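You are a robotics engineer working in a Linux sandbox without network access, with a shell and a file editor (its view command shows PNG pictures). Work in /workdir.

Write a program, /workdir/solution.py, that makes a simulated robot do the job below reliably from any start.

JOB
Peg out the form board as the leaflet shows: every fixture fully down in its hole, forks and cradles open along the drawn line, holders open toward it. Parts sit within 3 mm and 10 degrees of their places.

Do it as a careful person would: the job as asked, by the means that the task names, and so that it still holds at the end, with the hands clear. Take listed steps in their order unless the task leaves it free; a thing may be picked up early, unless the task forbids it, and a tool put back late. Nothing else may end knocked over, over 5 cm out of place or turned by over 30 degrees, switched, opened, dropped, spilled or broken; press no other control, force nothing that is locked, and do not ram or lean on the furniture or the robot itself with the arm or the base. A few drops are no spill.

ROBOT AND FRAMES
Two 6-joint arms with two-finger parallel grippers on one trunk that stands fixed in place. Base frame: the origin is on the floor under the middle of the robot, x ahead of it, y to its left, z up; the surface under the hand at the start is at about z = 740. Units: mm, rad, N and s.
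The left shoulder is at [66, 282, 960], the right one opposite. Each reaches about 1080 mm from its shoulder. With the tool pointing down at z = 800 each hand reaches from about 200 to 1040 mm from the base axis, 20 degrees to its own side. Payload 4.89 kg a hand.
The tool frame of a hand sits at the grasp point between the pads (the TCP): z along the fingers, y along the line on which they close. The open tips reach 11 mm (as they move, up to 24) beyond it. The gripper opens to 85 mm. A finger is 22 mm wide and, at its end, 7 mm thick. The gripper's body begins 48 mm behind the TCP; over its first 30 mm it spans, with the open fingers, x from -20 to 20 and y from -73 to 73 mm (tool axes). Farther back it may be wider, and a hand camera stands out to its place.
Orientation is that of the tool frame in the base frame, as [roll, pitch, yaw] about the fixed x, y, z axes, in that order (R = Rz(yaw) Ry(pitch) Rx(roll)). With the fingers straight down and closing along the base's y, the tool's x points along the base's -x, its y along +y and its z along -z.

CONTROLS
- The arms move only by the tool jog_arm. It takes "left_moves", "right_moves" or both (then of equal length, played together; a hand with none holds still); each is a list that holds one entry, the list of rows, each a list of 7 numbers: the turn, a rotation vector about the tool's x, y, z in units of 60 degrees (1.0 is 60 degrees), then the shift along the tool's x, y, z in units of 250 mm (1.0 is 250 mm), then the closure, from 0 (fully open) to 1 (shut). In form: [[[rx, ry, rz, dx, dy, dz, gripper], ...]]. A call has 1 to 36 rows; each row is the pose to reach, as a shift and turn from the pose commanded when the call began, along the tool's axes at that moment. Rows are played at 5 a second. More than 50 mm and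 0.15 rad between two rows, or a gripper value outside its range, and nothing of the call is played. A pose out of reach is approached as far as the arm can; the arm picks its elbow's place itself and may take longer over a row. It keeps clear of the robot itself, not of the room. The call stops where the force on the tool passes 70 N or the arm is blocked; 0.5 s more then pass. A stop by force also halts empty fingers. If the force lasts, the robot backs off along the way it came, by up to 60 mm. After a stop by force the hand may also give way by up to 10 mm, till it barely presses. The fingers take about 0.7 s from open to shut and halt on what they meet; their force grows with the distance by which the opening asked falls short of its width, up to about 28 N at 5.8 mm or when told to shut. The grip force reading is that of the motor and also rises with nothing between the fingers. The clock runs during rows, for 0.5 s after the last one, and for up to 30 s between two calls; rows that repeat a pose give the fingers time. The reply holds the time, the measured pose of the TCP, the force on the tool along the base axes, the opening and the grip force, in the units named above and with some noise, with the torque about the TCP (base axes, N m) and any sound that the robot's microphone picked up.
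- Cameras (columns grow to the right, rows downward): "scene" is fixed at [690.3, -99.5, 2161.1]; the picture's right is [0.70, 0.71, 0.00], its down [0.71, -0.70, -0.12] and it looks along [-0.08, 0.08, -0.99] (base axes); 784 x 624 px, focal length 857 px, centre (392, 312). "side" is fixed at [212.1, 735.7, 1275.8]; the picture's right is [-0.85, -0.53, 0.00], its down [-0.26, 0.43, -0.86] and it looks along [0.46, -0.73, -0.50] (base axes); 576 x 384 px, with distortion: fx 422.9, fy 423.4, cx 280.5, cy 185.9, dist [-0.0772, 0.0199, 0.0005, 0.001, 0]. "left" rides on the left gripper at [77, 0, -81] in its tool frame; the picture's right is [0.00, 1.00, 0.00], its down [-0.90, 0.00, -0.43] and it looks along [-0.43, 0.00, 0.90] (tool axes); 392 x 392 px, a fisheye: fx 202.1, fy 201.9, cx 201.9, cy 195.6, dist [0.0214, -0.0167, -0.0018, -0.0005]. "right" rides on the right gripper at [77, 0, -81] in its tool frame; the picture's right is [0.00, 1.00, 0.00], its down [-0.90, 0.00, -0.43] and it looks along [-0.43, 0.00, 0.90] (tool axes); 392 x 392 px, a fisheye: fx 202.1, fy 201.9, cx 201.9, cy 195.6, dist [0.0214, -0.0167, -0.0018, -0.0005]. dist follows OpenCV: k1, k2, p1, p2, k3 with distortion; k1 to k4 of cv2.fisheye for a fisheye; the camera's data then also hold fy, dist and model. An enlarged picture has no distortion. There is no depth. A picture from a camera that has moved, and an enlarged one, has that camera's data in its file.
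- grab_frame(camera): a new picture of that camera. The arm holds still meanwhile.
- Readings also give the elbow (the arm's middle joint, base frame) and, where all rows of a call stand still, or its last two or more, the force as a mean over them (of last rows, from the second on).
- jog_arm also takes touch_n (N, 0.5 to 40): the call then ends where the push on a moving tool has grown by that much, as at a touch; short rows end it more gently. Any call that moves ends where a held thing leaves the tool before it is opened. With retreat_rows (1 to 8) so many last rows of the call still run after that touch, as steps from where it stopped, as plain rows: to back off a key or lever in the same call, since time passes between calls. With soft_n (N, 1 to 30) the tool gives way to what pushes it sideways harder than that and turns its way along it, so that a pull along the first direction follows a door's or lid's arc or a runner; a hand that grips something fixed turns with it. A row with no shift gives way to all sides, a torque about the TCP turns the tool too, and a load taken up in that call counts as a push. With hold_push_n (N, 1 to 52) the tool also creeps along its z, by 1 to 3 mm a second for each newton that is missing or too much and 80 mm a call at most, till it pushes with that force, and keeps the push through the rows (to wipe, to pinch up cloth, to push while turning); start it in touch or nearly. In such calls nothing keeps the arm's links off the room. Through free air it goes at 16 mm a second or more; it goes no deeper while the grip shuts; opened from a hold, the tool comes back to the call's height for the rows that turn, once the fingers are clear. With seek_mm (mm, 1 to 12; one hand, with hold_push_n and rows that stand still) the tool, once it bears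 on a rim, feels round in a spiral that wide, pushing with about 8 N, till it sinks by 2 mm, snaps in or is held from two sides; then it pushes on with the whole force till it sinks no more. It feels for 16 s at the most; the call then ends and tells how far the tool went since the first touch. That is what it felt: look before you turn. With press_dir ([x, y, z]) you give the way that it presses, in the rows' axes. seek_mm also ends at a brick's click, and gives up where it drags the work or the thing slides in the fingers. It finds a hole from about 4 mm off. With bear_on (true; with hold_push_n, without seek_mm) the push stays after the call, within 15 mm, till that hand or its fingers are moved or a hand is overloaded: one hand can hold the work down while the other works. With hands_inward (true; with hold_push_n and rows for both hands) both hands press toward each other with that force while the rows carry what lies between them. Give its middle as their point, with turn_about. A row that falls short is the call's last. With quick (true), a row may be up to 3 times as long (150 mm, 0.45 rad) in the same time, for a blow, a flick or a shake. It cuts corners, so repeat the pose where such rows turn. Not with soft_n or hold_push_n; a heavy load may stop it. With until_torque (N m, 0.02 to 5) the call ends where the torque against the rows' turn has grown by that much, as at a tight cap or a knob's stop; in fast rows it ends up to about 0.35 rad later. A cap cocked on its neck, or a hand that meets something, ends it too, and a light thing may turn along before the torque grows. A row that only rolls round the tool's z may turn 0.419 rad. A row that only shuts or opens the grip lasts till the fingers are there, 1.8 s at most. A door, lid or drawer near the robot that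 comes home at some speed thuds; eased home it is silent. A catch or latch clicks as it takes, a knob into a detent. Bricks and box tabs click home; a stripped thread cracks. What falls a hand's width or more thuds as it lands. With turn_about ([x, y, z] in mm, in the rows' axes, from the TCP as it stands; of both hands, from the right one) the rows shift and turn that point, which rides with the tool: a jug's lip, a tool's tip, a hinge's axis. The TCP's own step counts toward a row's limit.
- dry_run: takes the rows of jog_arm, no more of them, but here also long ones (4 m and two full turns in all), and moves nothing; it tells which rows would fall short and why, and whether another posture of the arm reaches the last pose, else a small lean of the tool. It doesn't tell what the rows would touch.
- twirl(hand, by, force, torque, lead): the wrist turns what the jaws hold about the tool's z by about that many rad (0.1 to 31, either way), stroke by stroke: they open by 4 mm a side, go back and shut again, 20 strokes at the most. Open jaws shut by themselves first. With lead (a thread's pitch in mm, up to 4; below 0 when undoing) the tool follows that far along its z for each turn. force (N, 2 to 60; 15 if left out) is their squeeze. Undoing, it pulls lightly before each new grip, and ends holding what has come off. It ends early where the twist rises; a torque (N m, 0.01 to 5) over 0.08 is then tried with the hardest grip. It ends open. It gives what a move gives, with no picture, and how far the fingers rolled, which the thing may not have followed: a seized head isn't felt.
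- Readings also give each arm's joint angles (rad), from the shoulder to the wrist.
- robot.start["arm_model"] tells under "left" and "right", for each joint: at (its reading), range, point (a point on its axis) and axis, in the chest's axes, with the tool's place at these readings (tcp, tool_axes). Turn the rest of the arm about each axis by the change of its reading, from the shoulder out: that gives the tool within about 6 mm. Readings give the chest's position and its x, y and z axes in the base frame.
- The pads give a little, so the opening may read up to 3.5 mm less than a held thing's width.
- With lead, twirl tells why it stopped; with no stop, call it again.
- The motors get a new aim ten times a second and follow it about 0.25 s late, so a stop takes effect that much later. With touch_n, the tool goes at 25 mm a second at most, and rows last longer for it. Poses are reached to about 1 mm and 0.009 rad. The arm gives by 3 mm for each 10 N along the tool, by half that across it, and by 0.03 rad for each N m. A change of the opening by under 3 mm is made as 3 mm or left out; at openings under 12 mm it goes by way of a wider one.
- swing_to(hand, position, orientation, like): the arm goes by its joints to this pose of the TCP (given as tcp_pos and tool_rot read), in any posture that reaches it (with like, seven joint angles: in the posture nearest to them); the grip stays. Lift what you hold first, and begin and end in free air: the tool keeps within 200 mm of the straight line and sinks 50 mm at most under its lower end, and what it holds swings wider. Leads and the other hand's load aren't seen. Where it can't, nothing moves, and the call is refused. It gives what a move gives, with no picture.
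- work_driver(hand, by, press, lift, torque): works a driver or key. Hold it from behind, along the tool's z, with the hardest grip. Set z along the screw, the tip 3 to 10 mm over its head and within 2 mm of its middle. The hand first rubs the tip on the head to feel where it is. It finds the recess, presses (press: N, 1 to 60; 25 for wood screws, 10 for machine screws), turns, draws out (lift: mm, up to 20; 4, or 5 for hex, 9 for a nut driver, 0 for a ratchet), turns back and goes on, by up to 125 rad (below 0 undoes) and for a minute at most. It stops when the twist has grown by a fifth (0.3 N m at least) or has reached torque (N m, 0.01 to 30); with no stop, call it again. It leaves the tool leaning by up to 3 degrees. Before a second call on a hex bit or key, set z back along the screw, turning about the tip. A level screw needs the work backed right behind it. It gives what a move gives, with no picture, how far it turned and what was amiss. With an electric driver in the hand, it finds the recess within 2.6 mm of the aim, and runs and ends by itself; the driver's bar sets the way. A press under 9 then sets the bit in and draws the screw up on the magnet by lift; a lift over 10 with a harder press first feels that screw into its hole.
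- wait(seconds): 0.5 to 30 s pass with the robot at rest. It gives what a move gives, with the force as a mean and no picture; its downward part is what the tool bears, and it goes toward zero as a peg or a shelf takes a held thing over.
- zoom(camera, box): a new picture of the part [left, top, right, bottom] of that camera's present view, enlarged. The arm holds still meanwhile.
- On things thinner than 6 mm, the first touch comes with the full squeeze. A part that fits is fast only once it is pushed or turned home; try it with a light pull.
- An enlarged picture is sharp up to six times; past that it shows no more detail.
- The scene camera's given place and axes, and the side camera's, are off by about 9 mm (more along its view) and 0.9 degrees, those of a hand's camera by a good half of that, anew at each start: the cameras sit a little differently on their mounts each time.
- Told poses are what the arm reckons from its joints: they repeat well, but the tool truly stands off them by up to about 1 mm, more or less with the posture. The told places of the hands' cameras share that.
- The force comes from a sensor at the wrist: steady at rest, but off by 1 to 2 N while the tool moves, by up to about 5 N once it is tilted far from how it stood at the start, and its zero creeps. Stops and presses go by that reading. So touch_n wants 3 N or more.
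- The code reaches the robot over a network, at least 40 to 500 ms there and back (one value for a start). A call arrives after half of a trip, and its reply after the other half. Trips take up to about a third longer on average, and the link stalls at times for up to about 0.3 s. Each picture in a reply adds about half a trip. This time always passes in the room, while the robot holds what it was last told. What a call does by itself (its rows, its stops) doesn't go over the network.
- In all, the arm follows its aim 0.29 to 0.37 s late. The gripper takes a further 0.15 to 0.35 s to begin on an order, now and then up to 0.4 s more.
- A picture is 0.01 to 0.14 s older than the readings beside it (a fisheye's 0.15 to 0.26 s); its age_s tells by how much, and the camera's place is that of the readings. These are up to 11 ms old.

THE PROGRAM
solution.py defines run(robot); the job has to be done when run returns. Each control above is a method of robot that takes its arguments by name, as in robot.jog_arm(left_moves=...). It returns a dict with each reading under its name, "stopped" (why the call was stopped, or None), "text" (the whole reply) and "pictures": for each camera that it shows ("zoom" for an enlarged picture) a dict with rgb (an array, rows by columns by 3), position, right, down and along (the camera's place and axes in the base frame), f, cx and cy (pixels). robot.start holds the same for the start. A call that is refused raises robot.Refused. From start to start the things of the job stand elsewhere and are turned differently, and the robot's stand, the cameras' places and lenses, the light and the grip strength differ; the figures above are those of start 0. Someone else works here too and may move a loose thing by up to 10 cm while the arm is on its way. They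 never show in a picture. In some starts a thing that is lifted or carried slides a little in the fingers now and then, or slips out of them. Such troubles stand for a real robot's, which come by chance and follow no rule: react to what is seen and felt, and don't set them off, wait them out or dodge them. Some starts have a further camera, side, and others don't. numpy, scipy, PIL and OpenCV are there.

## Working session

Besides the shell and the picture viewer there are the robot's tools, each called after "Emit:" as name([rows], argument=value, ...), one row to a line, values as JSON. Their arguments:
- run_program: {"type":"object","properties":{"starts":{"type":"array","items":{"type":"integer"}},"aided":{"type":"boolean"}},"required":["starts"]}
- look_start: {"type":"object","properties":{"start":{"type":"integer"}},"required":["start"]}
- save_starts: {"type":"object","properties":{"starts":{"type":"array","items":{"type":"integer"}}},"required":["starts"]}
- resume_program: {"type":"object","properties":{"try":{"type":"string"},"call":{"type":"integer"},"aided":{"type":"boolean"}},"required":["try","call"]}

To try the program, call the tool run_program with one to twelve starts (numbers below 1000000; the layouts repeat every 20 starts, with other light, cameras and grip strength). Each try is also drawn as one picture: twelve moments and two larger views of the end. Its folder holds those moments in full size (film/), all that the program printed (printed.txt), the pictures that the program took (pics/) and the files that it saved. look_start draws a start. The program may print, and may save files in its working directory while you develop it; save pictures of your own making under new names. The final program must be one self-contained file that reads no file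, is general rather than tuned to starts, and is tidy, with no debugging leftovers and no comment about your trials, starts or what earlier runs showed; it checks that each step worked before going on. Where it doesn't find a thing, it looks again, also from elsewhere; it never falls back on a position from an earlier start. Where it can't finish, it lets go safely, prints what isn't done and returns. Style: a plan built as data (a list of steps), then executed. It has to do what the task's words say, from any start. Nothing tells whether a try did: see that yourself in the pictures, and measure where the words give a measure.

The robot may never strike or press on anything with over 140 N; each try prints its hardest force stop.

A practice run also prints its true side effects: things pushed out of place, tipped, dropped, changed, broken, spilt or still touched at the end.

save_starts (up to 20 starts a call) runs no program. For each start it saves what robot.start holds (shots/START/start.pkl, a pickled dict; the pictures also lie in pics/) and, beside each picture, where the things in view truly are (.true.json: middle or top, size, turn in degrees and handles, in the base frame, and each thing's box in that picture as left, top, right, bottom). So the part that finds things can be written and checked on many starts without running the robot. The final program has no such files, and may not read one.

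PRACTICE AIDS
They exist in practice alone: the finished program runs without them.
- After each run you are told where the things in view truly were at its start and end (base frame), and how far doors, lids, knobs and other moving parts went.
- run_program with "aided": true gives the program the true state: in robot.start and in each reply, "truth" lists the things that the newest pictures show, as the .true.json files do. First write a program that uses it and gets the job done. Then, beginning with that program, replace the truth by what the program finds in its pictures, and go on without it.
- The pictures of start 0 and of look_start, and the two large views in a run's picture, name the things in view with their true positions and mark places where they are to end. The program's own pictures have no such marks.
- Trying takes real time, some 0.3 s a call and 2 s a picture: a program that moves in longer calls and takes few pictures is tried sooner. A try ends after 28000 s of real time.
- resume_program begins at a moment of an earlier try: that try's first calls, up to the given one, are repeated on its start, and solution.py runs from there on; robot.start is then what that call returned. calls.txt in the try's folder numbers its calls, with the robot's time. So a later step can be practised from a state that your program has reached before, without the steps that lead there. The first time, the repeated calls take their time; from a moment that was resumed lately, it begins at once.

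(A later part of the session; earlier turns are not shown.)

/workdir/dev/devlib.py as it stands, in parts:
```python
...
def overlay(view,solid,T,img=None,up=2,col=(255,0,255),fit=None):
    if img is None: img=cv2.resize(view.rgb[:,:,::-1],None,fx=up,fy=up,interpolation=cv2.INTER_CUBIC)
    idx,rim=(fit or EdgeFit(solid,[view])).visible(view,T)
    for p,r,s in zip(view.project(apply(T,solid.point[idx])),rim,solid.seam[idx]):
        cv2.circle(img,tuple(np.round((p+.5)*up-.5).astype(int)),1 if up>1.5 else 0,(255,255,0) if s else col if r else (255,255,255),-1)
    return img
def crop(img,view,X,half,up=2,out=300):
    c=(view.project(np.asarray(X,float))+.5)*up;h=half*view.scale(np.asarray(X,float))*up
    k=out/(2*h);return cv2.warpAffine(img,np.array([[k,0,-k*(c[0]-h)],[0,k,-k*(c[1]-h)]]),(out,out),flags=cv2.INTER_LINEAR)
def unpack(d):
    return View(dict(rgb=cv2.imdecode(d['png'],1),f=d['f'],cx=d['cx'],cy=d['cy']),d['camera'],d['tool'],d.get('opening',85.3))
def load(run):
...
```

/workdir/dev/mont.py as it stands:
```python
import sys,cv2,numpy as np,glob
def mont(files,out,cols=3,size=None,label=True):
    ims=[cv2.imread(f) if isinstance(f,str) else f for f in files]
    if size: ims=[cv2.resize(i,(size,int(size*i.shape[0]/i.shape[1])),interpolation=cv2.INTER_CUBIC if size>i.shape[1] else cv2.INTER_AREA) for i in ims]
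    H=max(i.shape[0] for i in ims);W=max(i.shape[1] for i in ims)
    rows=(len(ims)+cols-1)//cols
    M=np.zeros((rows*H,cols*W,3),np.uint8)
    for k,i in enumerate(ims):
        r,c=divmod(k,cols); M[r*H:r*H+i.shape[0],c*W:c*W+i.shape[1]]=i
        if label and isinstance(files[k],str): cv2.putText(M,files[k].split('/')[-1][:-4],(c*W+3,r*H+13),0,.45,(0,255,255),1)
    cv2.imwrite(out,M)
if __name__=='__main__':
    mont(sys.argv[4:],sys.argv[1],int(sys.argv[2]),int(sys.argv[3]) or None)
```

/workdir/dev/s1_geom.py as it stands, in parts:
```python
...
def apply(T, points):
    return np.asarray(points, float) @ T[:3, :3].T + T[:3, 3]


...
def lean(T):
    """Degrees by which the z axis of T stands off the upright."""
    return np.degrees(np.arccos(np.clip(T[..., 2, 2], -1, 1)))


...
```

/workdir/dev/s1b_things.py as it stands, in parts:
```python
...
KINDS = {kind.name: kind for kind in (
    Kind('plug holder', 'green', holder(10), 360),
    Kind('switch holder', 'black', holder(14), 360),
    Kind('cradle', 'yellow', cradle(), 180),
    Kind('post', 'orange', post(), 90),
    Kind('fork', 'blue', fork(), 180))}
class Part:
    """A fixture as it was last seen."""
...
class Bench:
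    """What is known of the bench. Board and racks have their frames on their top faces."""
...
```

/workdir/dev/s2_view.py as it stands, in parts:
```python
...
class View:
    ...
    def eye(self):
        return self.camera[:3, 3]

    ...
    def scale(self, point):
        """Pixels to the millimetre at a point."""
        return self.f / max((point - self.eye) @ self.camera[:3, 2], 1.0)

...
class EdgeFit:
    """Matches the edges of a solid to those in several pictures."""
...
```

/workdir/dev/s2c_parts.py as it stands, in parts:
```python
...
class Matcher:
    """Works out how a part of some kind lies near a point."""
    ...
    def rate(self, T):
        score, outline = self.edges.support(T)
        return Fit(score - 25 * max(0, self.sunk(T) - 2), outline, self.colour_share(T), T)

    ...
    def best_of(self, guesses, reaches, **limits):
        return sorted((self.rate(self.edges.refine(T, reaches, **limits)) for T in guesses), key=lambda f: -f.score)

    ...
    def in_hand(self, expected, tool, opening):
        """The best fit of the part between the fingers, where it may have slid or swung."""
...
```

Emit:
run_program(starts=[0,2])

```text
start 0: the program ran to its end; ended at 1224 s after 596 calls; force stops 0; side effects: none; picture: runs/012_start0/film.png
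truly, at the start (base frame, mm): form board middle [655.0, -20.0, 749.0], turned -90.0 degrees; plug holder middle [537.0, 292.0, 761.0], turned -8.0 degrees; plug holder middle [569.0, 401.0, 750.0], turned -167.0 degrees; plug holder middle [683.0, 225.0, 770.0], turned -90.0 degrees; switch holder middle [571.0, 225.0, 770.0], turned -180.0 degrees; switch holder middle [686.0, 386.0, 754.0], turned -1.0 degrees; switch holder middle [739.0, 275.0, 770.0], turned 180.0 degrees; ferrite cradle middle [809.0, 214.0, 753.0], turned 23.0 degrees; ferrite cradle middle [627.0, 225.0, 768.0], turned 0.0 degrees; corner post middle [553.0, -233.0, 766.0], turned 155.0 degrees; corner post middle [498.0, -367.0, 750.0], turned -87.0 degrees; corner post middle [558.0, -414.0, 750.0], turned -87.0 degrees; corner post middle [717.0, -232.0, 766.0], turned -119.0 degrees; routing fork middle [683.0, -365.0, 777.0], turned -90.0 degrees; routing fork middle [739.0, -315.0, 777.0], turned 0.0 degrees; routing fork middle [571.0, -315.0, 777.0], turned -90.0 degrees
truly, at the end (base frame, mm): form board middle [654.0, -20.0, 749.0], turned -90.0 degrees; plug holder middle [655.0, 137.0, 767.0], turned -90.0 degrees; plug holder middle [565.0, 138.0, 767.0], turned -90.0 degrees; plug holder middle [745.0, 137.0, 767.0], turned -90.0 degrees; switch holder middle [563.0, -177.0, 767.0], turned 90.0 degrees; switch holder middle [743.0, -178.0, 767.0], turned 90.0 degrees; switch holder middle [653.0, -177.0, 767.0], turned 90.0 degrees; ferrite cradle middle [745.0, 92.0, 765.0], turned 90.0 degrees; ferrite cradle middle [655.0, 92.0, 765.0], turned -90.0 degrees; corner post middle [744.0, -88.0, 773.0], turned 175.0 degrees; corner post middle [564.0, -87.0, 773.0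], turned -180.0 degrees; corner post middle [744.0, 2.0, 773.0], turned 93.0 degrees; corner post middle [564.0, 3.0, 773.0], turned -95.0 degrees; routing fork middle [654.0, -43.0, 774.0], turned 90.0 degrees; routing fork middle [609.0, 2.0, 774.0], turned 0.0 degrees; routing fork middle [564.0, 48.0, 774.0], turned 90.0 degrees
switch holder: the part is not as it was put
post: the part slipped out of the fingers
The form board is pegged out.

start 2: the program ran to its end; ended at 544 s after 334 calls; force stops 0; side effects: none; picture: runs/012_start2/film.png
truly, at the start (base frame, mm): form board middle [655.0, -20.0, 749.0], turned -90.0 degrees; plug holder middle [536.0, 207.0, 761.0], turned -128.0 degrees; plug holder middle [688.0, 413.0, 751.0], turned 95.0 degrees; plug holder middle [685.0, 226.0, 770.0], turned -90.0 degrees; switch holder middle [579.0, 183.0, 757.0], turned -3.0 degrees; switch holder middle [778.0, 401.0, 751.0], turned -111.0 degrees; switch holder middle [741.0, 276.0, 770.0], turned -180.0 degrees; ferrite cradle middle [573.0, 275.0, 768.0], turned -90.0 degrees; ferrite cradle middle [729.0, 184.0, 754.0], turned 175.0 degrees; corner post middle [498.0, -360.0, 750.0], turned -89.0 degrees; corner post middle [774.0, -233.0, 766.0], turned 8.0 degrees; corner post middle [627.0, -315.0, 776.0], turned -90.0 degrees; corner post middle [575.0, -397.0, 766.0], turned -61.0 degrees; routing fork middle [683.0, -365.0, 777.0], turned -90.0 degrees; routing fork middle [739.0, -315.0, 777.0], turned 0.0 degrees; routing fork middle [571.0, -315.0, 777.0], turned -90.0 degrees
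truly, at the end (base frame, mm): form board middle [655.0, -20.0, 749.0], turned -90.0 degrees; plug holder middle [745.0, 137.0, 767.0], turned -90.0 degrees; plug holder middle [565.0, 138.0, 767.0], turned -90.0 degrees; plug holder middle [655.0, 138.0, 767.0], turned -89.0 degrees; switch holder middle [745.0, -178.0, 767.0], turned 90.0 degrees; switch holder middle [655.0, -177.0, 767.0], turned 90.0 degrees; switch holder middle [565.0, -177.0, 767.0], turned 90.0 degrees; ferrite cradle middle [573.0, 275.0, 768.0], turned -90.0 degrees; ferrite cradle middle [729.0, 184.0, 754.0], turned 175.0 degrees; corner post middle [498.0, -360.0, 750.0], turned -89.0 degrees; corner post middle [774.0, -233.0, 766.0], turned 8.0 degrees; corner post middle [627.0, -315.0, 776.0], turned -90.0 degrees; corner post middle [575.0, -397.0, 766.0], turned -61.0 degrees; routing fork middle [683.0, -365.0, 777.0], turned -90.0 degrees; routing fork middle [739.0, -315.0, 777.0], turned 0.0 degrees; routing fork middle [571.0, -315.0, 777.0], turned -90.0 degrees
plug holder: the part slipped out of the fingers
switch holder: the part is not as it was put
switch holder: the part is not as it was put
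Trying to fit the cradles: row 1 steps farther than a row can; nothing moved
Trying to fit the cradles: row 1 steps farther than a row can; nothing moved
Trying to fit the cradles: row 1 steps farther than a row can; nothing moved
Not done: the cradle in row 3, column 7 from the right.
Not done: the cradle in row 5, column 7 from the right.
Not done: the post in row 1, column 3 from the right.
Not done: the post in row 1, column 5 from the right.
Not done: the post in row 5, column 3 from the right.
Not done: the post in row 5, column 5 from the right.
Not done: the fork in row 1, column 6 from the right.
Not done: the fork in row 3, column 2 from the right.
Not done: the fork in row 3, column 4 from the right.
Not done: the fork in row 3, column 6 from the right.
Not done: the fork in row 2, column 5 from the right.
Not done: the fork in row 4, column 3 from the right.
Not done: the fork in row 4, column 5 from the right.
```

```bash
cd /workdir/runs; cat 012_start0/log.txt | cut -c1-170
```

```text
SURVEY#0 [  15. -315.] 24 parts 0 -> 11 fitted 0 []
SURVEY#1 [ 15. 315.] 24 parts 11 -> 19 fitted 0 []
MOVE t146 l pl:seat(28,245,12) y-90 -> T(90,158) c0.31 w22/32 tilt 0/0 tipz 7 cam 0
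  look#2 s73 o0.94 c1.00 (0.3,0.1,-0.0)r(0.0,-0.0,0.2) 
  grip at (-0.6,0.7,0.1)r(0.3,0.1,-0.0) w31.5 
  hand w22.1 #3 s64 o0.86 c1.00 (0.1,0.0,0.4)r(-0.0,-0.3,0.1) 
  board (0.1,0.3,0.0) 3
  lower (-0.1,0.1,-0.2) 
  look#4 s74 o0.94 c1.00 (0.1,0.3,-0.1)r(-0.0,-0.2,0.2) 
MOVE t201 l pl:up(-118,313,3) y-7 -> T(0,158) c0.46 w22/32 tilt 1/0 tipz 17 cam 0
  look#5 s76 o0.93 c1.00 (0.2,-0.4,-0.0)r(0.0,0.0,-0.1) 
  grip at (-0.7,-0.4,0.1)r(-0.1,0.2,-0.1) w31.9 
  hand w22.1 #6 s59 o0.87 c1.00 (-0.5,0.1,0.7)r(-0.2,-1.0,0.2) 
  board (0.1,0.1,0.0) 3
  lower (0.1,0.5,-0.5) 
  look#7 s70 o0.94 c1.00 (-0.0,0.2,-0.2)r(0.0,-0.2,0.0) 
MOVE t236 l pl:L89(-86,421,-8) h102 xz-0.0 -> T(-90,158) c1.84 w22/32 tilt 45/45 tipz 13 cam 71
  look#8 s72 o0.96 c1.00 (0.1,-0.5,-0.0)r(-0.0,0.0,0.4) 
  grip at (0.0,0.4,-0.6)r(0.1,0.2,-0.0) w31.9 
  hand w22.1 #9 s86 o0.90 c1.00 (1.5,0.0,2.4)r(0.0,5.1,0.0) 
  board (-0.1,0.0,0.0) 1
  lower (0.3,-0.5,11.6) stop
    play ['hold_push_n', 'seek_mm'] t282 z-11.3 w22.1 stopped in row 3 (left hand): it sank and bears again, or is held from two sides; the comm
  look#10 s77 o0.91 c0.99 (-0.1,0.2,-0.2)r(-0.0,0.2,-0.2) 
MOVE t286 l sw:seat(-84,245,12) y-179 -> T(-90,-158) c0.30 w28/38 tilt 1/0 tipz 9 cam 0
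  look#11 s92 o0.97 c0.99 (0.5,-0.2,-0.0)r(-0.0,-0.0,-1.0) 
  grip at (-0.6,0.0,0.4)r(0.1,-0.1,0.1) w38.0 
  hand w27.9 #12 s78 o0.78 c0.69 (-0.5,0.2,1.6)r(0.0,2.1,0.2) 
  board (0.3,0.1,0.1) 3
  lower (-0.3,-1.1,-0.7) 
  look#13 s84 o0.95 c0.69 (-0.3,-0.0,-0.4)r(0.0,-0.0,-0.0) 
MOVE t327 l sw:seat(84,295,12) y179 -> T(0,-158) c0.30 w28/38 tilt 0/0 tipz 9 cam 0
  look#14 s88 o0.97 c0.99 (0.3,0.3,-0.0)r(-0.0,-0.0,0.0) 
  grip at (0.6,0.3,-0.3)r(0.0,0.2,-0.2) w38.0 
  hand w27.9 #15 s83 o0.80 c0.68 (-2.3,0.1,2.4)r(0.0,1.1,0.1) 
  board (0.3,0.1,0.2) 5
  lower (-0.1,-1.0,6.9) stop
    play ['hold_push_n', 'seek_mm'] t377 z-8.9 w27.9 None
  look#16 s85 o0.96 c0.69 (-2.0,-0.1,-0.3)r(-0.0,-0.1,-0.0) 
MOVE t385 l sw:L89(31,406,-4) h88 xz0.0 -> spare(90,-112) c2.50 w22/32 tilt 60/30 tipz 11 cam -50
  look#17 s73 o0.90 c0.99 (0.5,-0.7,-0.0)r(-0.0,0.0,0.4) 
  grip at (-0.0,0.3,0.7)r(0.1,-0.2,0.0) w32.3 
  hand w22.1 #18 s78 o0.86 c0.62 (-1.0,0.1,0.6)r(-0.0,1.8,0.0) 
  board (-1.4,-0.3,0.0) 6
  lower (1.1,-0.0,-0.2) stop
  look#19 s78 o0.96 c0.60 (-0.3,-0.2,-0.4)r(0.1,-0.1,-0.4) 
MOVE t89 r sw:seat(90,-113,9) y-90 -> T(90,-158) c0.34 w28/38 tilt 0/0 tipz 9 cam 0
  look#20 s96 o0.98 c0.75 (-1.4,-0.1,-0.0)r(0.0,0.0,0.6) 
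  grip at (-0.2,0.2,0.1)r(-0.0,0.0,0.2) w38.4 
  hand w27.9 #21 s87 o0.82 c0.79 (-1.3,-0.1,0.9)r(-0.3,1.2,-0.1) 
  board (-2.1,-0.8,0.2) 3
  lower (0.2,0.7,10.3) stop
    play ['hold_push_n', 'seek_mm'] t484 z-11.7 w27.9 stopped in row 3 (right hand): it sank and bears again, or is held from two sides; the com
  look#22 s17 o0.54 c0.53 (0.4,-0.9,-0.0)r(-0.2,-0.1,0.6) NOT PLAIN
  TROUBLE the part is not as it was put [  90. -158.    9.]
SURVEY#23 [-0. -0.] 24 parts 18 -> 19 fitted 6 ['sw:seat(88,-158,9) y90']
MOVE t451 l cr:seat(-28,245,11) y0 -> T(0,112) c0.37 w21/31 tilt 0/0 tipz 8 cam 0
  look#24 s102 o0.95 c1.00 (0.4,0.1,-0.0)r(0.0,-0.0,-0.3) 
  grip at (0.2,0.0,0.1)r(0.1,-0.0,-0.2) w29.2 
  hand w20.8 #25 s81 o0.81 c1.00 (-0.4,0.0,0.3)r(-0.0,0.2,0.1) 
  board (-0.1,-0.0,0.1) 4
  lower (-0.1,-0.2,-0.2) stop
  look#26 s99 o0.95 c1.00 (-0.2,-0.1,-0.0)r(-0.2,0.0,0.2) 
MOVE t556 l cr:L90(154,234,-5) h21 xz-1.0 -> table(-205,82) c3.52 w21/31 tilt 15/15 tipz 15 cam -26
  look#27 s82 o0.92 c0.99 (0.3,0.1,0.0)r(0.0,-0.0,0.4) 
  grip at (0.4,-0.1,0.1)r(0.1,0.4,0.2) w31.3 
  lower (0.3,-0.5,-0.9) 
  look#28 s88 o0.95 c0.99 (0.3,-0.1,0.0)r(0.0,-0.0,-0.5) 
MOVE t530 r cr:L89(-205,90,-5) h89 xz-1.0 -> T(90,112) c1.55 w21/31 tilt 45/45 tipz 15 cam -71
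  look#29 s95 o0.86 c0.95 (0.1,0.7,-0.0)r(-0.0,-0.0,-0.4) 
  grip at (0.5,-0.2,-0.4)r(-0.1,-0.1,0.2) w31.3 
  hand w20.8 #30 s65 o0.75 c0.90 (1.4,-0.0,1.0)r(-0.2,4.6,-0.4) 
  board (-0.5,-0.2,-0.2) 3
  lower (0.5,-1.8,0.3) 
  look#31 s101 o0.96 c1.00 (-0.2,0.0,0.1)r(-0.1,-0.0,-0.1) 
MOVE t644 r po:up(62,-212,8) y65 -> T(-90,22) c1.15 w19/29 tilt 15/15 tipz 22 cam 26
  look#32 s66 o0.97 c0.99 (0.5,-0.5,0.0)r(0.0,0.0,-0.3) 
  grip at (-0.1,0.3,0.2)r(-0.0,0.2,0.1) w28.3 
  hand w18.1 #33 s70 o0.92 c0.96 (-0.2,-0.3,0.5)r(-0.3,0.2,-0.1) 
  board (-1.0,0.4,-0.1) 2
  lower (0.2,0.4,-0.9) 
  look#34 s74 o0.97 c0.99 (-0.7,0.5,-0.0)r(0.1,-0.1,-0.0) 
MOVE t679 r po:up(-103,-213,8) y72 -> T(90,-68) c1.15 w19/29 tilt 15/15 tipz 22 cam -26
  look#35 s97 o0.96 c0.99 (0.9,-0.3,-0.0)r(-0.0,-0.0,-0.6) 
  grip at (-0.4,0.3,0.2)r(0.0,-0.3,0.1) w29.6 
  hand w18.5 #36 s93 o0.95 c0.97 (-0.0,-0.1,1.0)r(-0.3,1.1,0.1) 
  board (-1.5,-0.9,0.4) 5
  lower (-0.2,0.3,2.4) stop
  TROUBLE the part slipped out of the fingers [ 85. -69.  59.]
SURVEY#37 [-0. -0.] 24 parts 18 -> 19 fitted 9 ['po:L35(76,-72,19) h-166 xz-0.6']
MOVE t738 r po:L35(76,-72,19) h-166 xz-0.6 -> T(90,-68) c1.09 w19/29 tilt 21/15 tipz 20 cam 26
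  look#38 s30 o0.97 c0.99 (0.0,0.2,-0.0)r(0.0,-0.0,0.2) 
  grip at (-0.1,-0.1,0.1)r(-0.1,-0.2,-0.1) w28.8 
  hand w18.5 #39 s70 o0.89 c0.98 (-0.1,0.0,0.4)r(-0.4,0.1,-0.1) 
  board (-1.2,-0.9,0.2) 5
  lower (0.2,-0.4,-0.8) 
  look#40 s73 o0.97 c0.99 (-1.1,-1.1,-0.1)r(0.1,-0.1,-0.0) 
MOVE t774 r po:L90(-158,-348,-9) h-172 xz-0.2 -> table(-205,14) c3.77 w14/24 tilt 5/5 tipz 18 cam 0
  look#41 s97 o0.93 c0.99 (0.7,0.2,0.0)r(0.0,-0.0,0.0) 
  grip at (-0.4,0.5,-0.1)r(0.3,-0.0,0.1) w26.0 
  lower (0.4,-0.1,-1.9) 
  look#42 s101 o0.93 c0.99 (0.7,-1.1,-0.0)r(0.0,-0.0,-0.2) 
MOVE t801 r po:L90(-204,-1,-8) h-90 xz-0.2 -> T(-90,-68) c2.22 w14/24 tilt 30/60 tipz 17 cam -87
  look#43 s102 o0.90 c0.99 (-0.5,-0.6,-0.0)r(0.0,-0.0,-0.0) 
  grip at (0.2,-0.8,-0.2)r(0.1,0.3,-0.0) w23.9 
  hand w14.1 #44 s79 o0.80 c0.89 (-0.4,-0.0,0.9)r(0.1,0.8,-0.2) 
  board (0.0,0.0,0.0) 0
  lower (-0.0,-0.2,12.1) stop
    play ['hold_push_n', 'until_torque'] t836 z0.1 w14.1 stopped in row 4 (right hand): the torque grew by the amount asked; the commanded pose is 
    play ['hold_push_n', 'until_torque'] t838 z-0.5 w14.1 None
    play ['hold_push_n', 'until_torque'] t840 z-1.3 w14.1 None
    play ['hold_push_n', 'seek_mm'] t859 z-12.8 w14.1 None
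  look#45 s88 o0.94 c0.99 (-0.3,0.7,0.2)r(0.0,0.0,0.0) 
MOVE t867 r po:L90(-98,-395,-8) h-176 xz0.4 -> table(-205,-76) c4.36 w53/63 tilt 9/9 tipz 14 cam 15
  look#46 s99 o0.88 c0.99 (-0.7,0.3,-0.0)r(0.0,0.0,1.0) 
  grip at (-0.1,0.5,-0.1)r(-0.3,0.0,0.2) w62.4 
  lower (-0.4,0.1,-0.8) stop
  look#47 s107 o0.94 c0.99 (-0.7,0.2,-0.0)r(0.0,0.0,0.0) 
MOVE t905 r po:L90(-206,-90,-8) h-89 xz0.4 -> T(90,22) c2.30 w14/24 tilt 60/30 tipz 12 cam -50
  look#48 s96 o0.88 c0.99 (-0.2,-0.6,-0.0)r(-0.0,-0.0,-0.2) 
  grip at (-0.9,-0.3,-0.6)r(0.0,0.3,-0.2) w23.9 
  hand w14.1 #49 s55 o0.75 c0.90 (-0.2,-0.2,2.1)r(-0.0,2.0,-0.0) 
  board (-1.0,-0.7,0.4) 4
  lower (0.7,-0.5,-0.2) 
  look#50 s87 o0.96 c0.99 (-0.2,-1.1,-0.0)r(0.0,0.1,0.0) 
MOVE t938 r fo:seat(-85,-295,19) y88 -> T(-90,68) c0.21 w20/30 tilt 0/0 tipz 10 cam 0
  look#51 s95 o0.93 c0.97 (-0.1,-0.3,-0.0)r(-0.0,-0.1,1.1) 
  grip at (-0.2,-0.1,0.5)r(0.1,0.1,-0.0) w29.6 
  hand w19.9 #52 s63 o0.74 c0.89 (-1.0,-0.2,0.2)r(-0.3,-0.8,-0.2) 
  board (-0.7,0.6,0.1) 2
  lower (-0.0,-0.5,11.5) stop
    play ['hold_push_n', 'seek_mm'] t980 z-12.1 w19.9 stopped in row 3 (right hand): it sank and bears again, or is held from two sides; the com
  look#53 s86 o0.85 c0.92 (-0.9,1.0,-0.0)r(0.3,-0.1,1.0) 
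MOVE t984 r fo:seat(-29,-345,19) y88 -> T(0,-112) c0.41 w12/22 tilt 0/0 tipz 10 cam 0
  look#54 s88 o0.95 c0.99 (0.3,-0.2,-0.0)r(-0.0,-0.0,1.2) 
  grip at (0.1,-0.0,-0.2)r(-0.2,0.2,0.0) w22.1 
  hand w12.0 #55 s76 o0.82 c0.92 (-1.0,-0.2,0.8)r(0.2,-1.1,-0.1) 
  board (-1.6,-0.3,0.0) 5
  lower (0.8,0.1,-0.5) 
  look#56 s116 o0.95 c0.98 (-1.2,-0.2,-0.2)r(-0.1,-0.2,-0.3) 
MOVE t1013 r fo:seat(-29,-245,19) y0 -> T(0,68) c0.18 w20/30 tilt 1/0 tipz 10 cam 0
  look#57 s88 o0.94 c1.00 (0.8,-0.3,-0.0)r(-0.1,-0.0,-0.1) 
  grip at (-0.5,-0.1,-0.5)r(-0.0,0.2,-0.3) w30.0 
  hand w19.9 #58 s79 o0.77 c0.90 (-0.5,-0.2,0.6)r(0.0,0.1,-0.2) 
  board (-0.7,0.3,0.1) 5
  lower (-0.3,0.7,-0.3) 
  look#59 s81 o0.86 c0.95 (-0.8,0.5,-0.0)r(0.2,-0.0,0.7) 
MOVE t1044 r fo:seat(28,-345,19) y89 -> T(0,-22) c0.37 w20/30 tilt 0/0 tipz 12 cam 0
  look#60 s98 o0.96 c0.99 (-0.3,-0.5,-0.0)r(-0.0,0.0,0.5) 
  grip at (0.1,-0.5,0.3)r(-0.1,-0.1,0.1) w30.0 
  hand w19.9 #61 s71 o0.73 c0.91 (-1.2,-0.2,1.0)r(-0.0,-0.0,-0.1) 
  board (-1.2,-0.0,0.3) 5
  lower (-0.4,1.0,-1.0) 
  look#62 s86 o0.88 c0.95 (-1.5,0.1,-0.1)r(0.3,-0.1,0.7) 
MOVE t1087 r fo:seat(27,-295,19) y89 -> T(45,-68) c0.36 w20/30 tilt 0/0 tipz 12 cam 0
  look#63 s97 o0.95 c0.98 (-0.4,-0.7,-0.0)r(-0.0,-0.0,0.3) 
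  grip at (-0.0,0.4,0.5)r(-0.0,0.1,0.0) w30.0 
  hand w19.9 #64 s91 o0.81 c0.93 (-0.6,-0.2,0.5)r(-0.1,0.2,-0.2) 
  board (-1.5,-0.6,0.1) 4
  lower (0.7,0.2,-0.7) 
  look#65 s87 o0.91 c0.96 (-0.9,-0.8,-0.1)r(0.1,-0.2,0.9) 
MOVE t1125 r fo:seat(84,-345,19) y0 -> T(45,22) c0.32 w20/30 tilt 0/0 tipz 12 cam 0
  look#66 s97 o0.96 c1.00 (0.1,-0.3,-0.0)r(-0.0,-0.0,0.0) 
  grip at (-0.7,-0.5,-0.5)r(-0.2,-0.4,-0.3) w30.0 
  hand w19.9 #67 s84 o0.79 c0.94 (-0.0,-0.2,1.1)r(-0.1,0.6,-0.2) 
  board (-0.8,-0.6,0.2) 3
  lower (0.5,0.3,-0.5) 
  look#68 s86 o0.91 c0.95 (-0.3,-0.4,-0.1)r(0.1,-0.2,0.7) 
MOVE t1155 r fo:seat(83,-295,19) y0 -> T(-45,22) c0.16 w20/30 tilt 0/0 tipz 10 cam 0
  look#69 s95 o0.96 c1.00 (0.7,-0.4,-0.0)r(-0.0,-0.0,-0.2) 
  grip at (-0.3,-0.3,-0.1)r(-0.1,-0.2,-0.3) w30.0 
  hand w19.9 #70 s72 o0.73 c0.88 (-0.2,-0.3,0.7)r(0.1,-0.1,-0.1) 
  board (-1.1,-0.1,-0.0) 3
  lower (0.4,-0.1,-0.5) 
  look#71 s89 o0.90 c0.95 (-0.4,-0.2,-0.1)r(0.1,-0.3,0.8) 
SURVEY#72 [-0. -0.] 24 parts 19 -> 19 fitted 19 []
END real 916 cpu 145 pics 226
```

View /workdir/runs/012_start0/film.png

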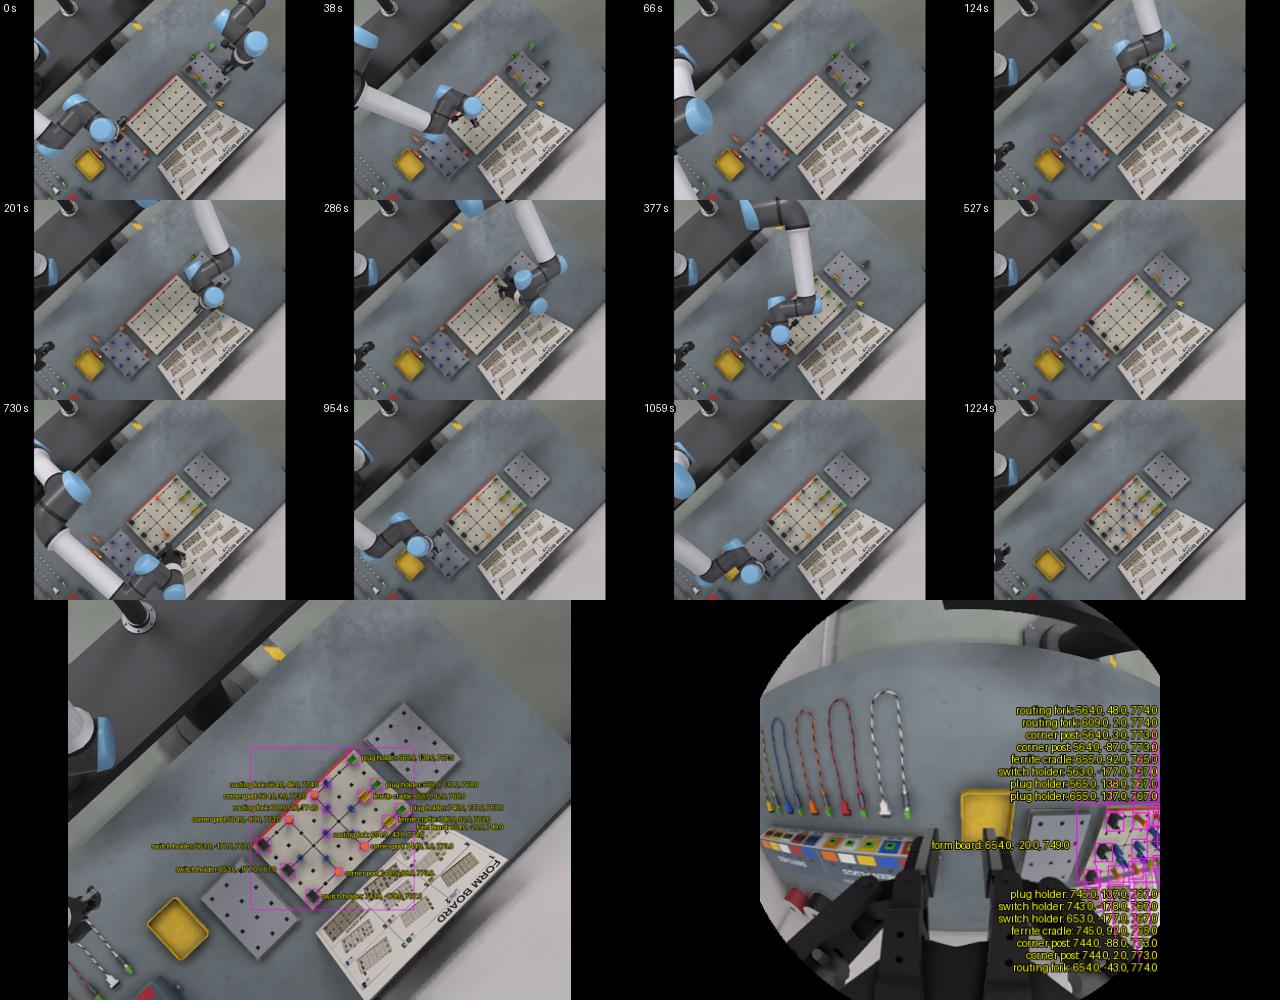

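```bash
cd /workdir/runs; cat 012_start2/log.txt | cut -c1-170; grep -n "" 012_start2/calls.txt | tail -8 | cut -c1-260; ls 012_start2
```

```text
SURVEY#0 [  15. -315.] 24 parts 0 -> 11 fitted 0 []
SURVEY#1 [ 15. 315.] 24 parts 11 -> 19 fitted 0 []
MOVE t155 l pl:seat(29,245,12) y-89 -> T(0,158) c0.30 w22/32 tilt 0/0 tipz 7 cam 0
  look#2 s72 o0.95 c1.00 (0.4,0.4,-0.0)r(0.0,-0.0,-0.3) 
  grip at (-0.2,-0.2,0.1)r(-0.1,0.3,0.1) w31.5 
  hand w22.0 #3 s62 o0.87 c1.00 (-0.6,0.0,0.8)r(0.0,-0.8,0.1) 
  board (0.2,0.1,0.2) 3
  lower (0.3,0.2,-0.8) 
  look#4 s72 o0.96 c1.00 (0.1,0.4,-0.1)r(0.0,-0.2,0.4) 
MOVE t210 l pl:up(-119,227,4) y-128 -> T(90,158) c0.43 w22/32 tilt 0/0 tipz 15 cam 0
  look#5 s83 o0.96 c1.00 (0.1,-0.1,-0.0)r(-0.0,-0.0,0.6) 
  grip at (-0.2,-0.2,-0.2)r(0.2,-0.0,0.2) w32.0 
    play [] t227 z-23.7 w0.0 stopped in row 17 (left hand): the held thing left the tool; the commanded pose is now the
  TROUBLE the part slipped out of the fingers [ 90. 159.  61.]
SURVEY#6 [0. 0.] 24 parts 18 -> 19 fitted 2 ['pl:seat(90,157,10) y-90']
MOVE t232 l pl:L89(33,432,-7) h76 xz-1.0 -> T(-90,158) c1.66 w20/30 tilt 60/30 tipz 11 cam -50
  look#7 s86 o0.93 c0.99 (0.3,0.2,-0.0)r(-0.0,0.0,0.0) 
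  grip at (0.2,-0.6,0.3)r(-0.0,0.3,-0.3) w30.0 
  hand w20.0 #8 s69 o0.86 c0.99 (-0.6,0.0,0.9)r(-0.0,0.5,0.0) 
  board (-0.1,-0.4,0.0) 3
  lower (-0.2,0.2,0.1) 
  look#9 s82 o0.94 c0.99 (-0.5,-0.5,0.1)r(0.0,-0.0,-0.1) 
MOVE t317 l sw:seat(85,295,12) y179 -> T(-90,-158) c0.32 w28/38 tilt 1/0 tipz 7 cam 0
  look#10 s92 o0.98 c1.00 (0.3,0.2,-0.0)r(0.0,-0.0,0.3) 
  grip at (-0.8,0.0,0.3)r(-0.1,0.1,0.1) w38.0 
  hand w28.0 #11 s96 o0.86 c0.66 (-0.7,0.1,1.9)r(-0.1,1.9,0.0) 
  board (-0.2,-0.0,0.0) 3
  lower (0.1,-1.4,-1.1) 
  look#12 s90 o0.97 c0.69 (0.1,0.3,-0.3)r(0.0,-0.1,-0.0) 
MOVE t358 l sw:L45(-76,203,-1) h-95 xz0.1 -> T(90,-158) c0.96 w22/32 tilt 16/30 tipz 10 cam -50
  look#13 s73 o0.89 c0.80 (-0.1,0.1,-0.0)r(0.0,0.0,0.2) 
  grip at (0.3,-0.5,0.3)r(-0.1,-0.1,0.2) w32.0 
  hand w22.5 #14 s68 o0.82 c0.49 (-0.8,0.0,1.1)r(0.5,0.8,-0.3) NOT PLAIN
  board (0.1,0.2,-0.1) 4
  lower (0.3,-0.4,0.2) 
  look#15 s71 o0.97 c0.44 (0.6,0.2,-0.2)r(-0.1,-0.1,0.4) NOT PLAIN
  TROUBLE the part is not as it was put [  90. -158.    9.]
SURVEY#16 [0. 0.] 24 parts 18 -> 19 fitted 5 ['sw:seat(90,-158,9) y91']
MOVE t405 l sw:L89(123,421,-7) h75 xz1.0 -> T(0,-158) c1.60 w28/38 tilt 45/45 tipz 15 cam -71
  look#17 s123 o0.94 c0.83 (0.0,-0.1,-0.0)r(0.0,0.0,-0.0) 
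  grip at (0.3,0.0,-0.5)r(0.0,0.3,0.5) w38.0 
  hand w28.0 #18 s120 o0.91 c0.78 (-1.2,0.0,1.9)r(0.0,0.5,-0.1) 
  board (0.1,0.1,0.1) 4
  lower (-0.1,-1.2,-0.0) 
  look#19 s115 o0.92 c0.27 (0.0,-0.8,0.0)r(0.0,-0.0,0.3) NOT PLAIN
  TROUBLE the part is not as it was put [   0. -158.    9.]
SURVEY#20 [0. 0.] 24 parts 18 -> 19 fitted 6 ['sw:seat(0,-157,9) y91']
MOVE t496 l cr:seat(-83,296,11) y90 -> T(0,112) c0.40 w21/31 tilt 0/0 tipz 8 cam 0
MOVE t537 l cr:seat(-83,296,11) y90 -> T(0,112) c0.40 w21/31 tilt 0/0 tipz 8 cam 0
MOVE t537 l cr:seat(-83,296,11) y90 -> T(0,112) c0.40 w21/31 tilt 0/0 tipz 8 cam 0
END real 448 cpu 89 pics 174
324:324 523.1 s zoom
325:325 523.3 s zoom
326:326 523.5 s zoom
327:327 523.7 s zoom
328:328 523.9 s zoom
329:329 524.1 s zoom
330:330 537.2 s jog_arm
331:331 542.2 s jog_arm
calls.txt
film
film.png
keep.pkl
log.txt
pics
printed.txt
solution.py
```

```bash
cd /workdir/dev; cat >> devlib.py <<'EOF'
def keep(run): return pickle.load(open(f'/workdir/runs/{run}/keep.pkl','rb'))
def kview(d):
    v=unpack(d);v.table_colour=d['table_colour'];v.opening=d['opening'];return v
def kbench(s):
    b=Bench(s['board']);b.racks,b.tray,b.leaflet=s['racks'],s['tray'],s['leaflet'];b.parts=[Part(KINDS[k],T) for k,T in s['parts']];return b
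EOF
cat > t_keep.py <<'EOF'
from devlib import *
# usage: t_keep.py run n n n ...   (raw, fit) pairs
K=keep(sys.argv[1]);ims=[]
for n in map(int,sys.argv[2:]):
    k=K[n];v=kview(k['views'][0]);kind=KINDS[k['kind']];mid=apply(k['after'],kind.solid.middle)
    raw=cv2.resize(v.rgb[:,:,::-1],None,fx=3,fy=3,interpolation=cv2.INTER_CUBIC)
    g=(255*(raw/255.)**0.7).astype(np.uint8)
    ims.append(crop(g,v,mid,36,up=3,out=320))
    ims.append(crop(overlay(v,kind.solid,k['after'],img=g.copy(),up=3,fit=EdgeFit(kind.solid,[v],held=k['tag'][0]=='h')),v,mid,36,up=3,out=320))
    print(n,k['tag'],k['kind'],v.rgb.shape,'px/mm %.1f'%v.scale(mid))
mont(ims,'/tmp/a.png',4)
EOF
python3 t_keep.py 012_start0 9 15 21 22 44 52
```

```text
9 hand w22.1  plug holder (392, 392, 3) px/mm 2.8
15 hand w27.9  switch holder (392, 392, 3) px/mm 2.8
21 hand w27.9  switch holder (392, 392, 3) px/mm 2.8
22 look switch holder (392, 392, 3) px/mm 4.2
44 hand w14.1  post (392, 392, 3) px/mm 2.7
52 hand w19.9  fork (392, 392, 3) px/mm 3.0
```

View /tmp/a.png

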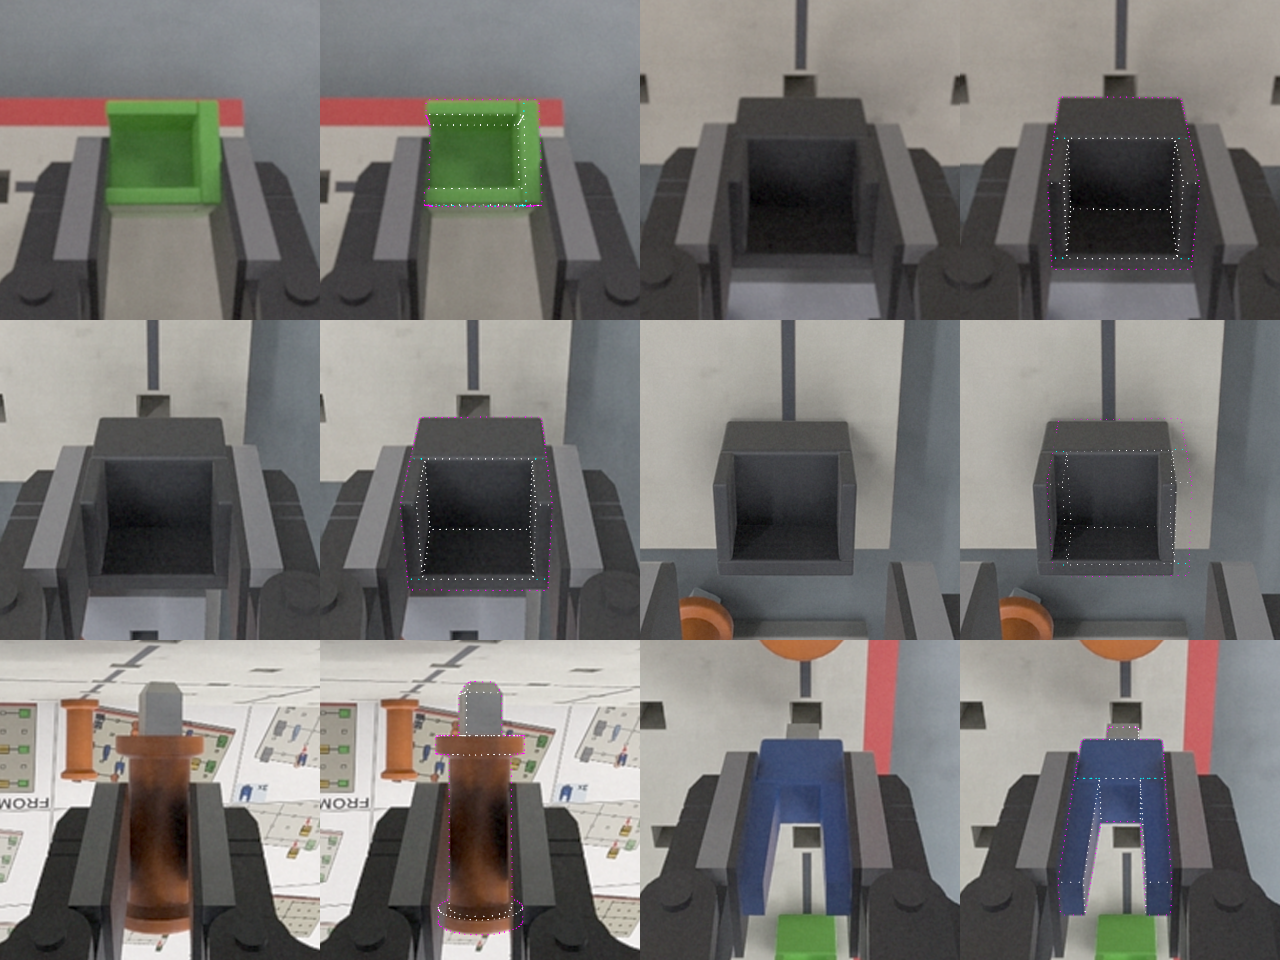

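```bash
cd /workdir/dev; cat > t_hand.py <<'EOF'
from devlib import *
def v3(v): return '(%s)'%','.join('%4.1f'%x for x in v)
def delta(A,B,axes=np.eye(3)):
    tipA,tipB=apply(A,(0,0,-12)),apply(B,(0,0,-12))
    return 'tip'+v3(tipB-tipA)+' r%4.1f'%np.degrees(axes.T@Rotation.from_matrix(B[:3,:3]@A[:3,:3].T).as_rotvec())[1]
for run in sys.argv[1:]:
  K=keep(run)
  for n,k in enumerate(K):
    if k['tag'][0]!='h': continue
    v=kview(k['views'][0]);kind=KINDS[k['kind']];b=kbench(k['bench']);E=k['before']
    m=Matcher(b,kind,[v],apply(E,kind.solid.middle));free=m.in_hand(E,v.tool,v.opening)
    raw=m.rate(E)
    firm=m.best_of([E],(3,1.5,0.8),spreads=(.25,.25,.25,.003,.003,.003),axes=v.tool[:3,:3])[0]
    print(n,k['kind'][:2],'tilt%3d'%(180-lean(v.tool)),'raw %3.0f firm %3.0f o%.2f'%(raw.score,firm.score,firm.outline),delta(E,firm.pose,v.tool[:3,:3]),'| free %3.0f'%free.score,delta(E,free.pose,v.tool[:3,:3]))
EOF
OMP_NUM_THREADS=1 python3 t_hand.py 012_start0 012_start2
```

```text
3 pl tilt  0 raw  58 firm  65 o0.86 tip(-0.2, 0.0,-0.2) r-0.0 | free  64 tip(-0.1, 0.0,-0.4) r-0.3
6 pl tilt  0 raw  49 firm  56 o0.86 tip(-0.2, 0.1,-0.2) r-0.1 | free  59 tip( 0.7, 0.2,-0.7) r-1.0
9 pl tilt 44 raw  59 firm  59 o0.69 tip(-0.0, 0.1,-0.0) r 0.0 | free  86 tip(-3.8, 0.0,-0.6) r 5.1
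12 sw tilt  0 raw  58 firm  58 o0.73 tip( 0.1, 0.0,-0.1) r 0.0 | free  78 tip( 0.2,-0.0,-1.6) r 2.1
15 sw tilt  0 raw  46 firm  47 o0.59 tip( 0.0,-0.0,-0.1) r-0.0 | free  83 tip( 0.1,-2.0,-2.4) r 1.1
18 sw tilt 29 raw  55 firm  66 o0.83 tip( 0.1, 0.0, 0.3) r 0.0 | free  78 tip( 0.8, 0.1,-0.0) r 1.8
21 sw tilt  0 raw  68 firm  75 o0.72 tip(-0.1,-0.2, 0.1) r 0.0 | free  87 tip(-0.0,-1.1,-0.9) r 1.2
25 cr tilt  0 raw  79 firm  81 o0.82 tip( 0.0,-0.1, 0.0) r 0.0 | free  81 tip( 0.0,-0.3,-0.3) r 0.2
30 cr tilt 44 raw  69 firm  74 o0.68 tip( 0.1,-0.0,-0.2) r-0.0 | free  65 tip( 0.0,-1.2,-1.7) r 4.6
33 po tilt 14 raw  62 firm  69 o0.89 tip( 0.1,-0.2,-0.0) r 0.0 | free  70 tip( 0.1,-0.2,-0.6) r 0.2
36 po tilt 14 raw  82 firm  88 o0.91 tip(-0.1,-0.1,-0.2) r 0.0 | free  93 tip( 0.0, 0.0,-1.0) r 1.1
39 po tilt 14 raw  66 firm  67 o0.85 tip(-0.0,-0.1,-0.0) r-0.0 | free  70 tip(-0.1, 0.1,-0.4) r 0.1
44 po tilt 60 raw  57 firm  57 o0.71 tip( 0.1, 0.0,-0.0) r 0.0 | free  79 tip( 0.8, 0.2,-0.1) r 0.8
49 po tilt 30 raw  21 firm  39 o0.63 tip(-0.2,-0.1,-0.4) r-0.0 | free  55 tip( 0.7,-0.4,-1.7) r 2.0
52 fo tilt  0 raw  58 firm  63 o0.72 tip( 0.2, 0.1, 0.0) r 0.0 | free  63 tip( 0.1, 1.2,-0.2) r-0.8
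55 fo tilt  0 raw  64 firm  69 o0.79 tip( 0.0,-0.1,-0.1) r-0.0 | free  76 tip( 1.2,-0.3,-0.7) r-1.1
58 fo tilt  0 raw  71 firm  77 o0.76 tip( 0.2, 0.0,-0.0) r-0.0 | free  79 tip( 0.2, 0.5,-0.6) r 0.1
61 fo tilt  0 raw  67 firm  69 o0.71 tip( 0.1, 0.1,-0.0) r 0.0 | free  71 tip( 0.2, 1.3,-1.0) r-0.0
64 fo tilt  0 raw  81 firm  86 o0.83 tip( 0.1,-0.2, 0.1) r-0.0 | free  91 tip( 0.6,-0.2,-0.5) r 0.2
67 fo tilt  0 raw  73 firm  79 o0.76 tip(-0.1,-0.2,-0.1) r-0.0 | free  84 tip(-0.1,-0.2,-1.1) r 0.6
70 fo tilt  0 raw  57 firm  65 o0.69 tip(-0.0,-0.2,-0.0) r 0.0 | free  72 tip( 0.2,-0.3,-0.7) r-0.1
3 pl tilt  0 raw  59 firm  62 o0.87 tip(-0.1, 0.0,-0.2) r-0.0 | free  62 tip( 0.8, 0.0,-0.8) r-0.8
8 pl tilt 29 raw  65 firm  65 o0.84 tip( 0.0,-0.0,-0.0) r 0.0 | free  69 tip( 0.1,-0.8,-0.4) r 0.5
11 sw tilt  0 raw  63 firm  68 o0.78 tip( 0.0, 0.1,-0.2) r-0.0 | free  96 tip( 0.1,-0.3,-1.9) r 1.9
14 sw tilt 30 raw  51 firm  52 o0.73 tip( 0.1, 0.1, 0.0) r 0.0 | free  68 tip( 1.1,-0.1,-0.5) r 0.8
18 sw tilt 44 raw  98 firm 107 o0.75 tip( 0.1,-0.1,-0.3) r 0.0 | free 120 tip( 0.0,-2.1,-0.5) r 0.5
```

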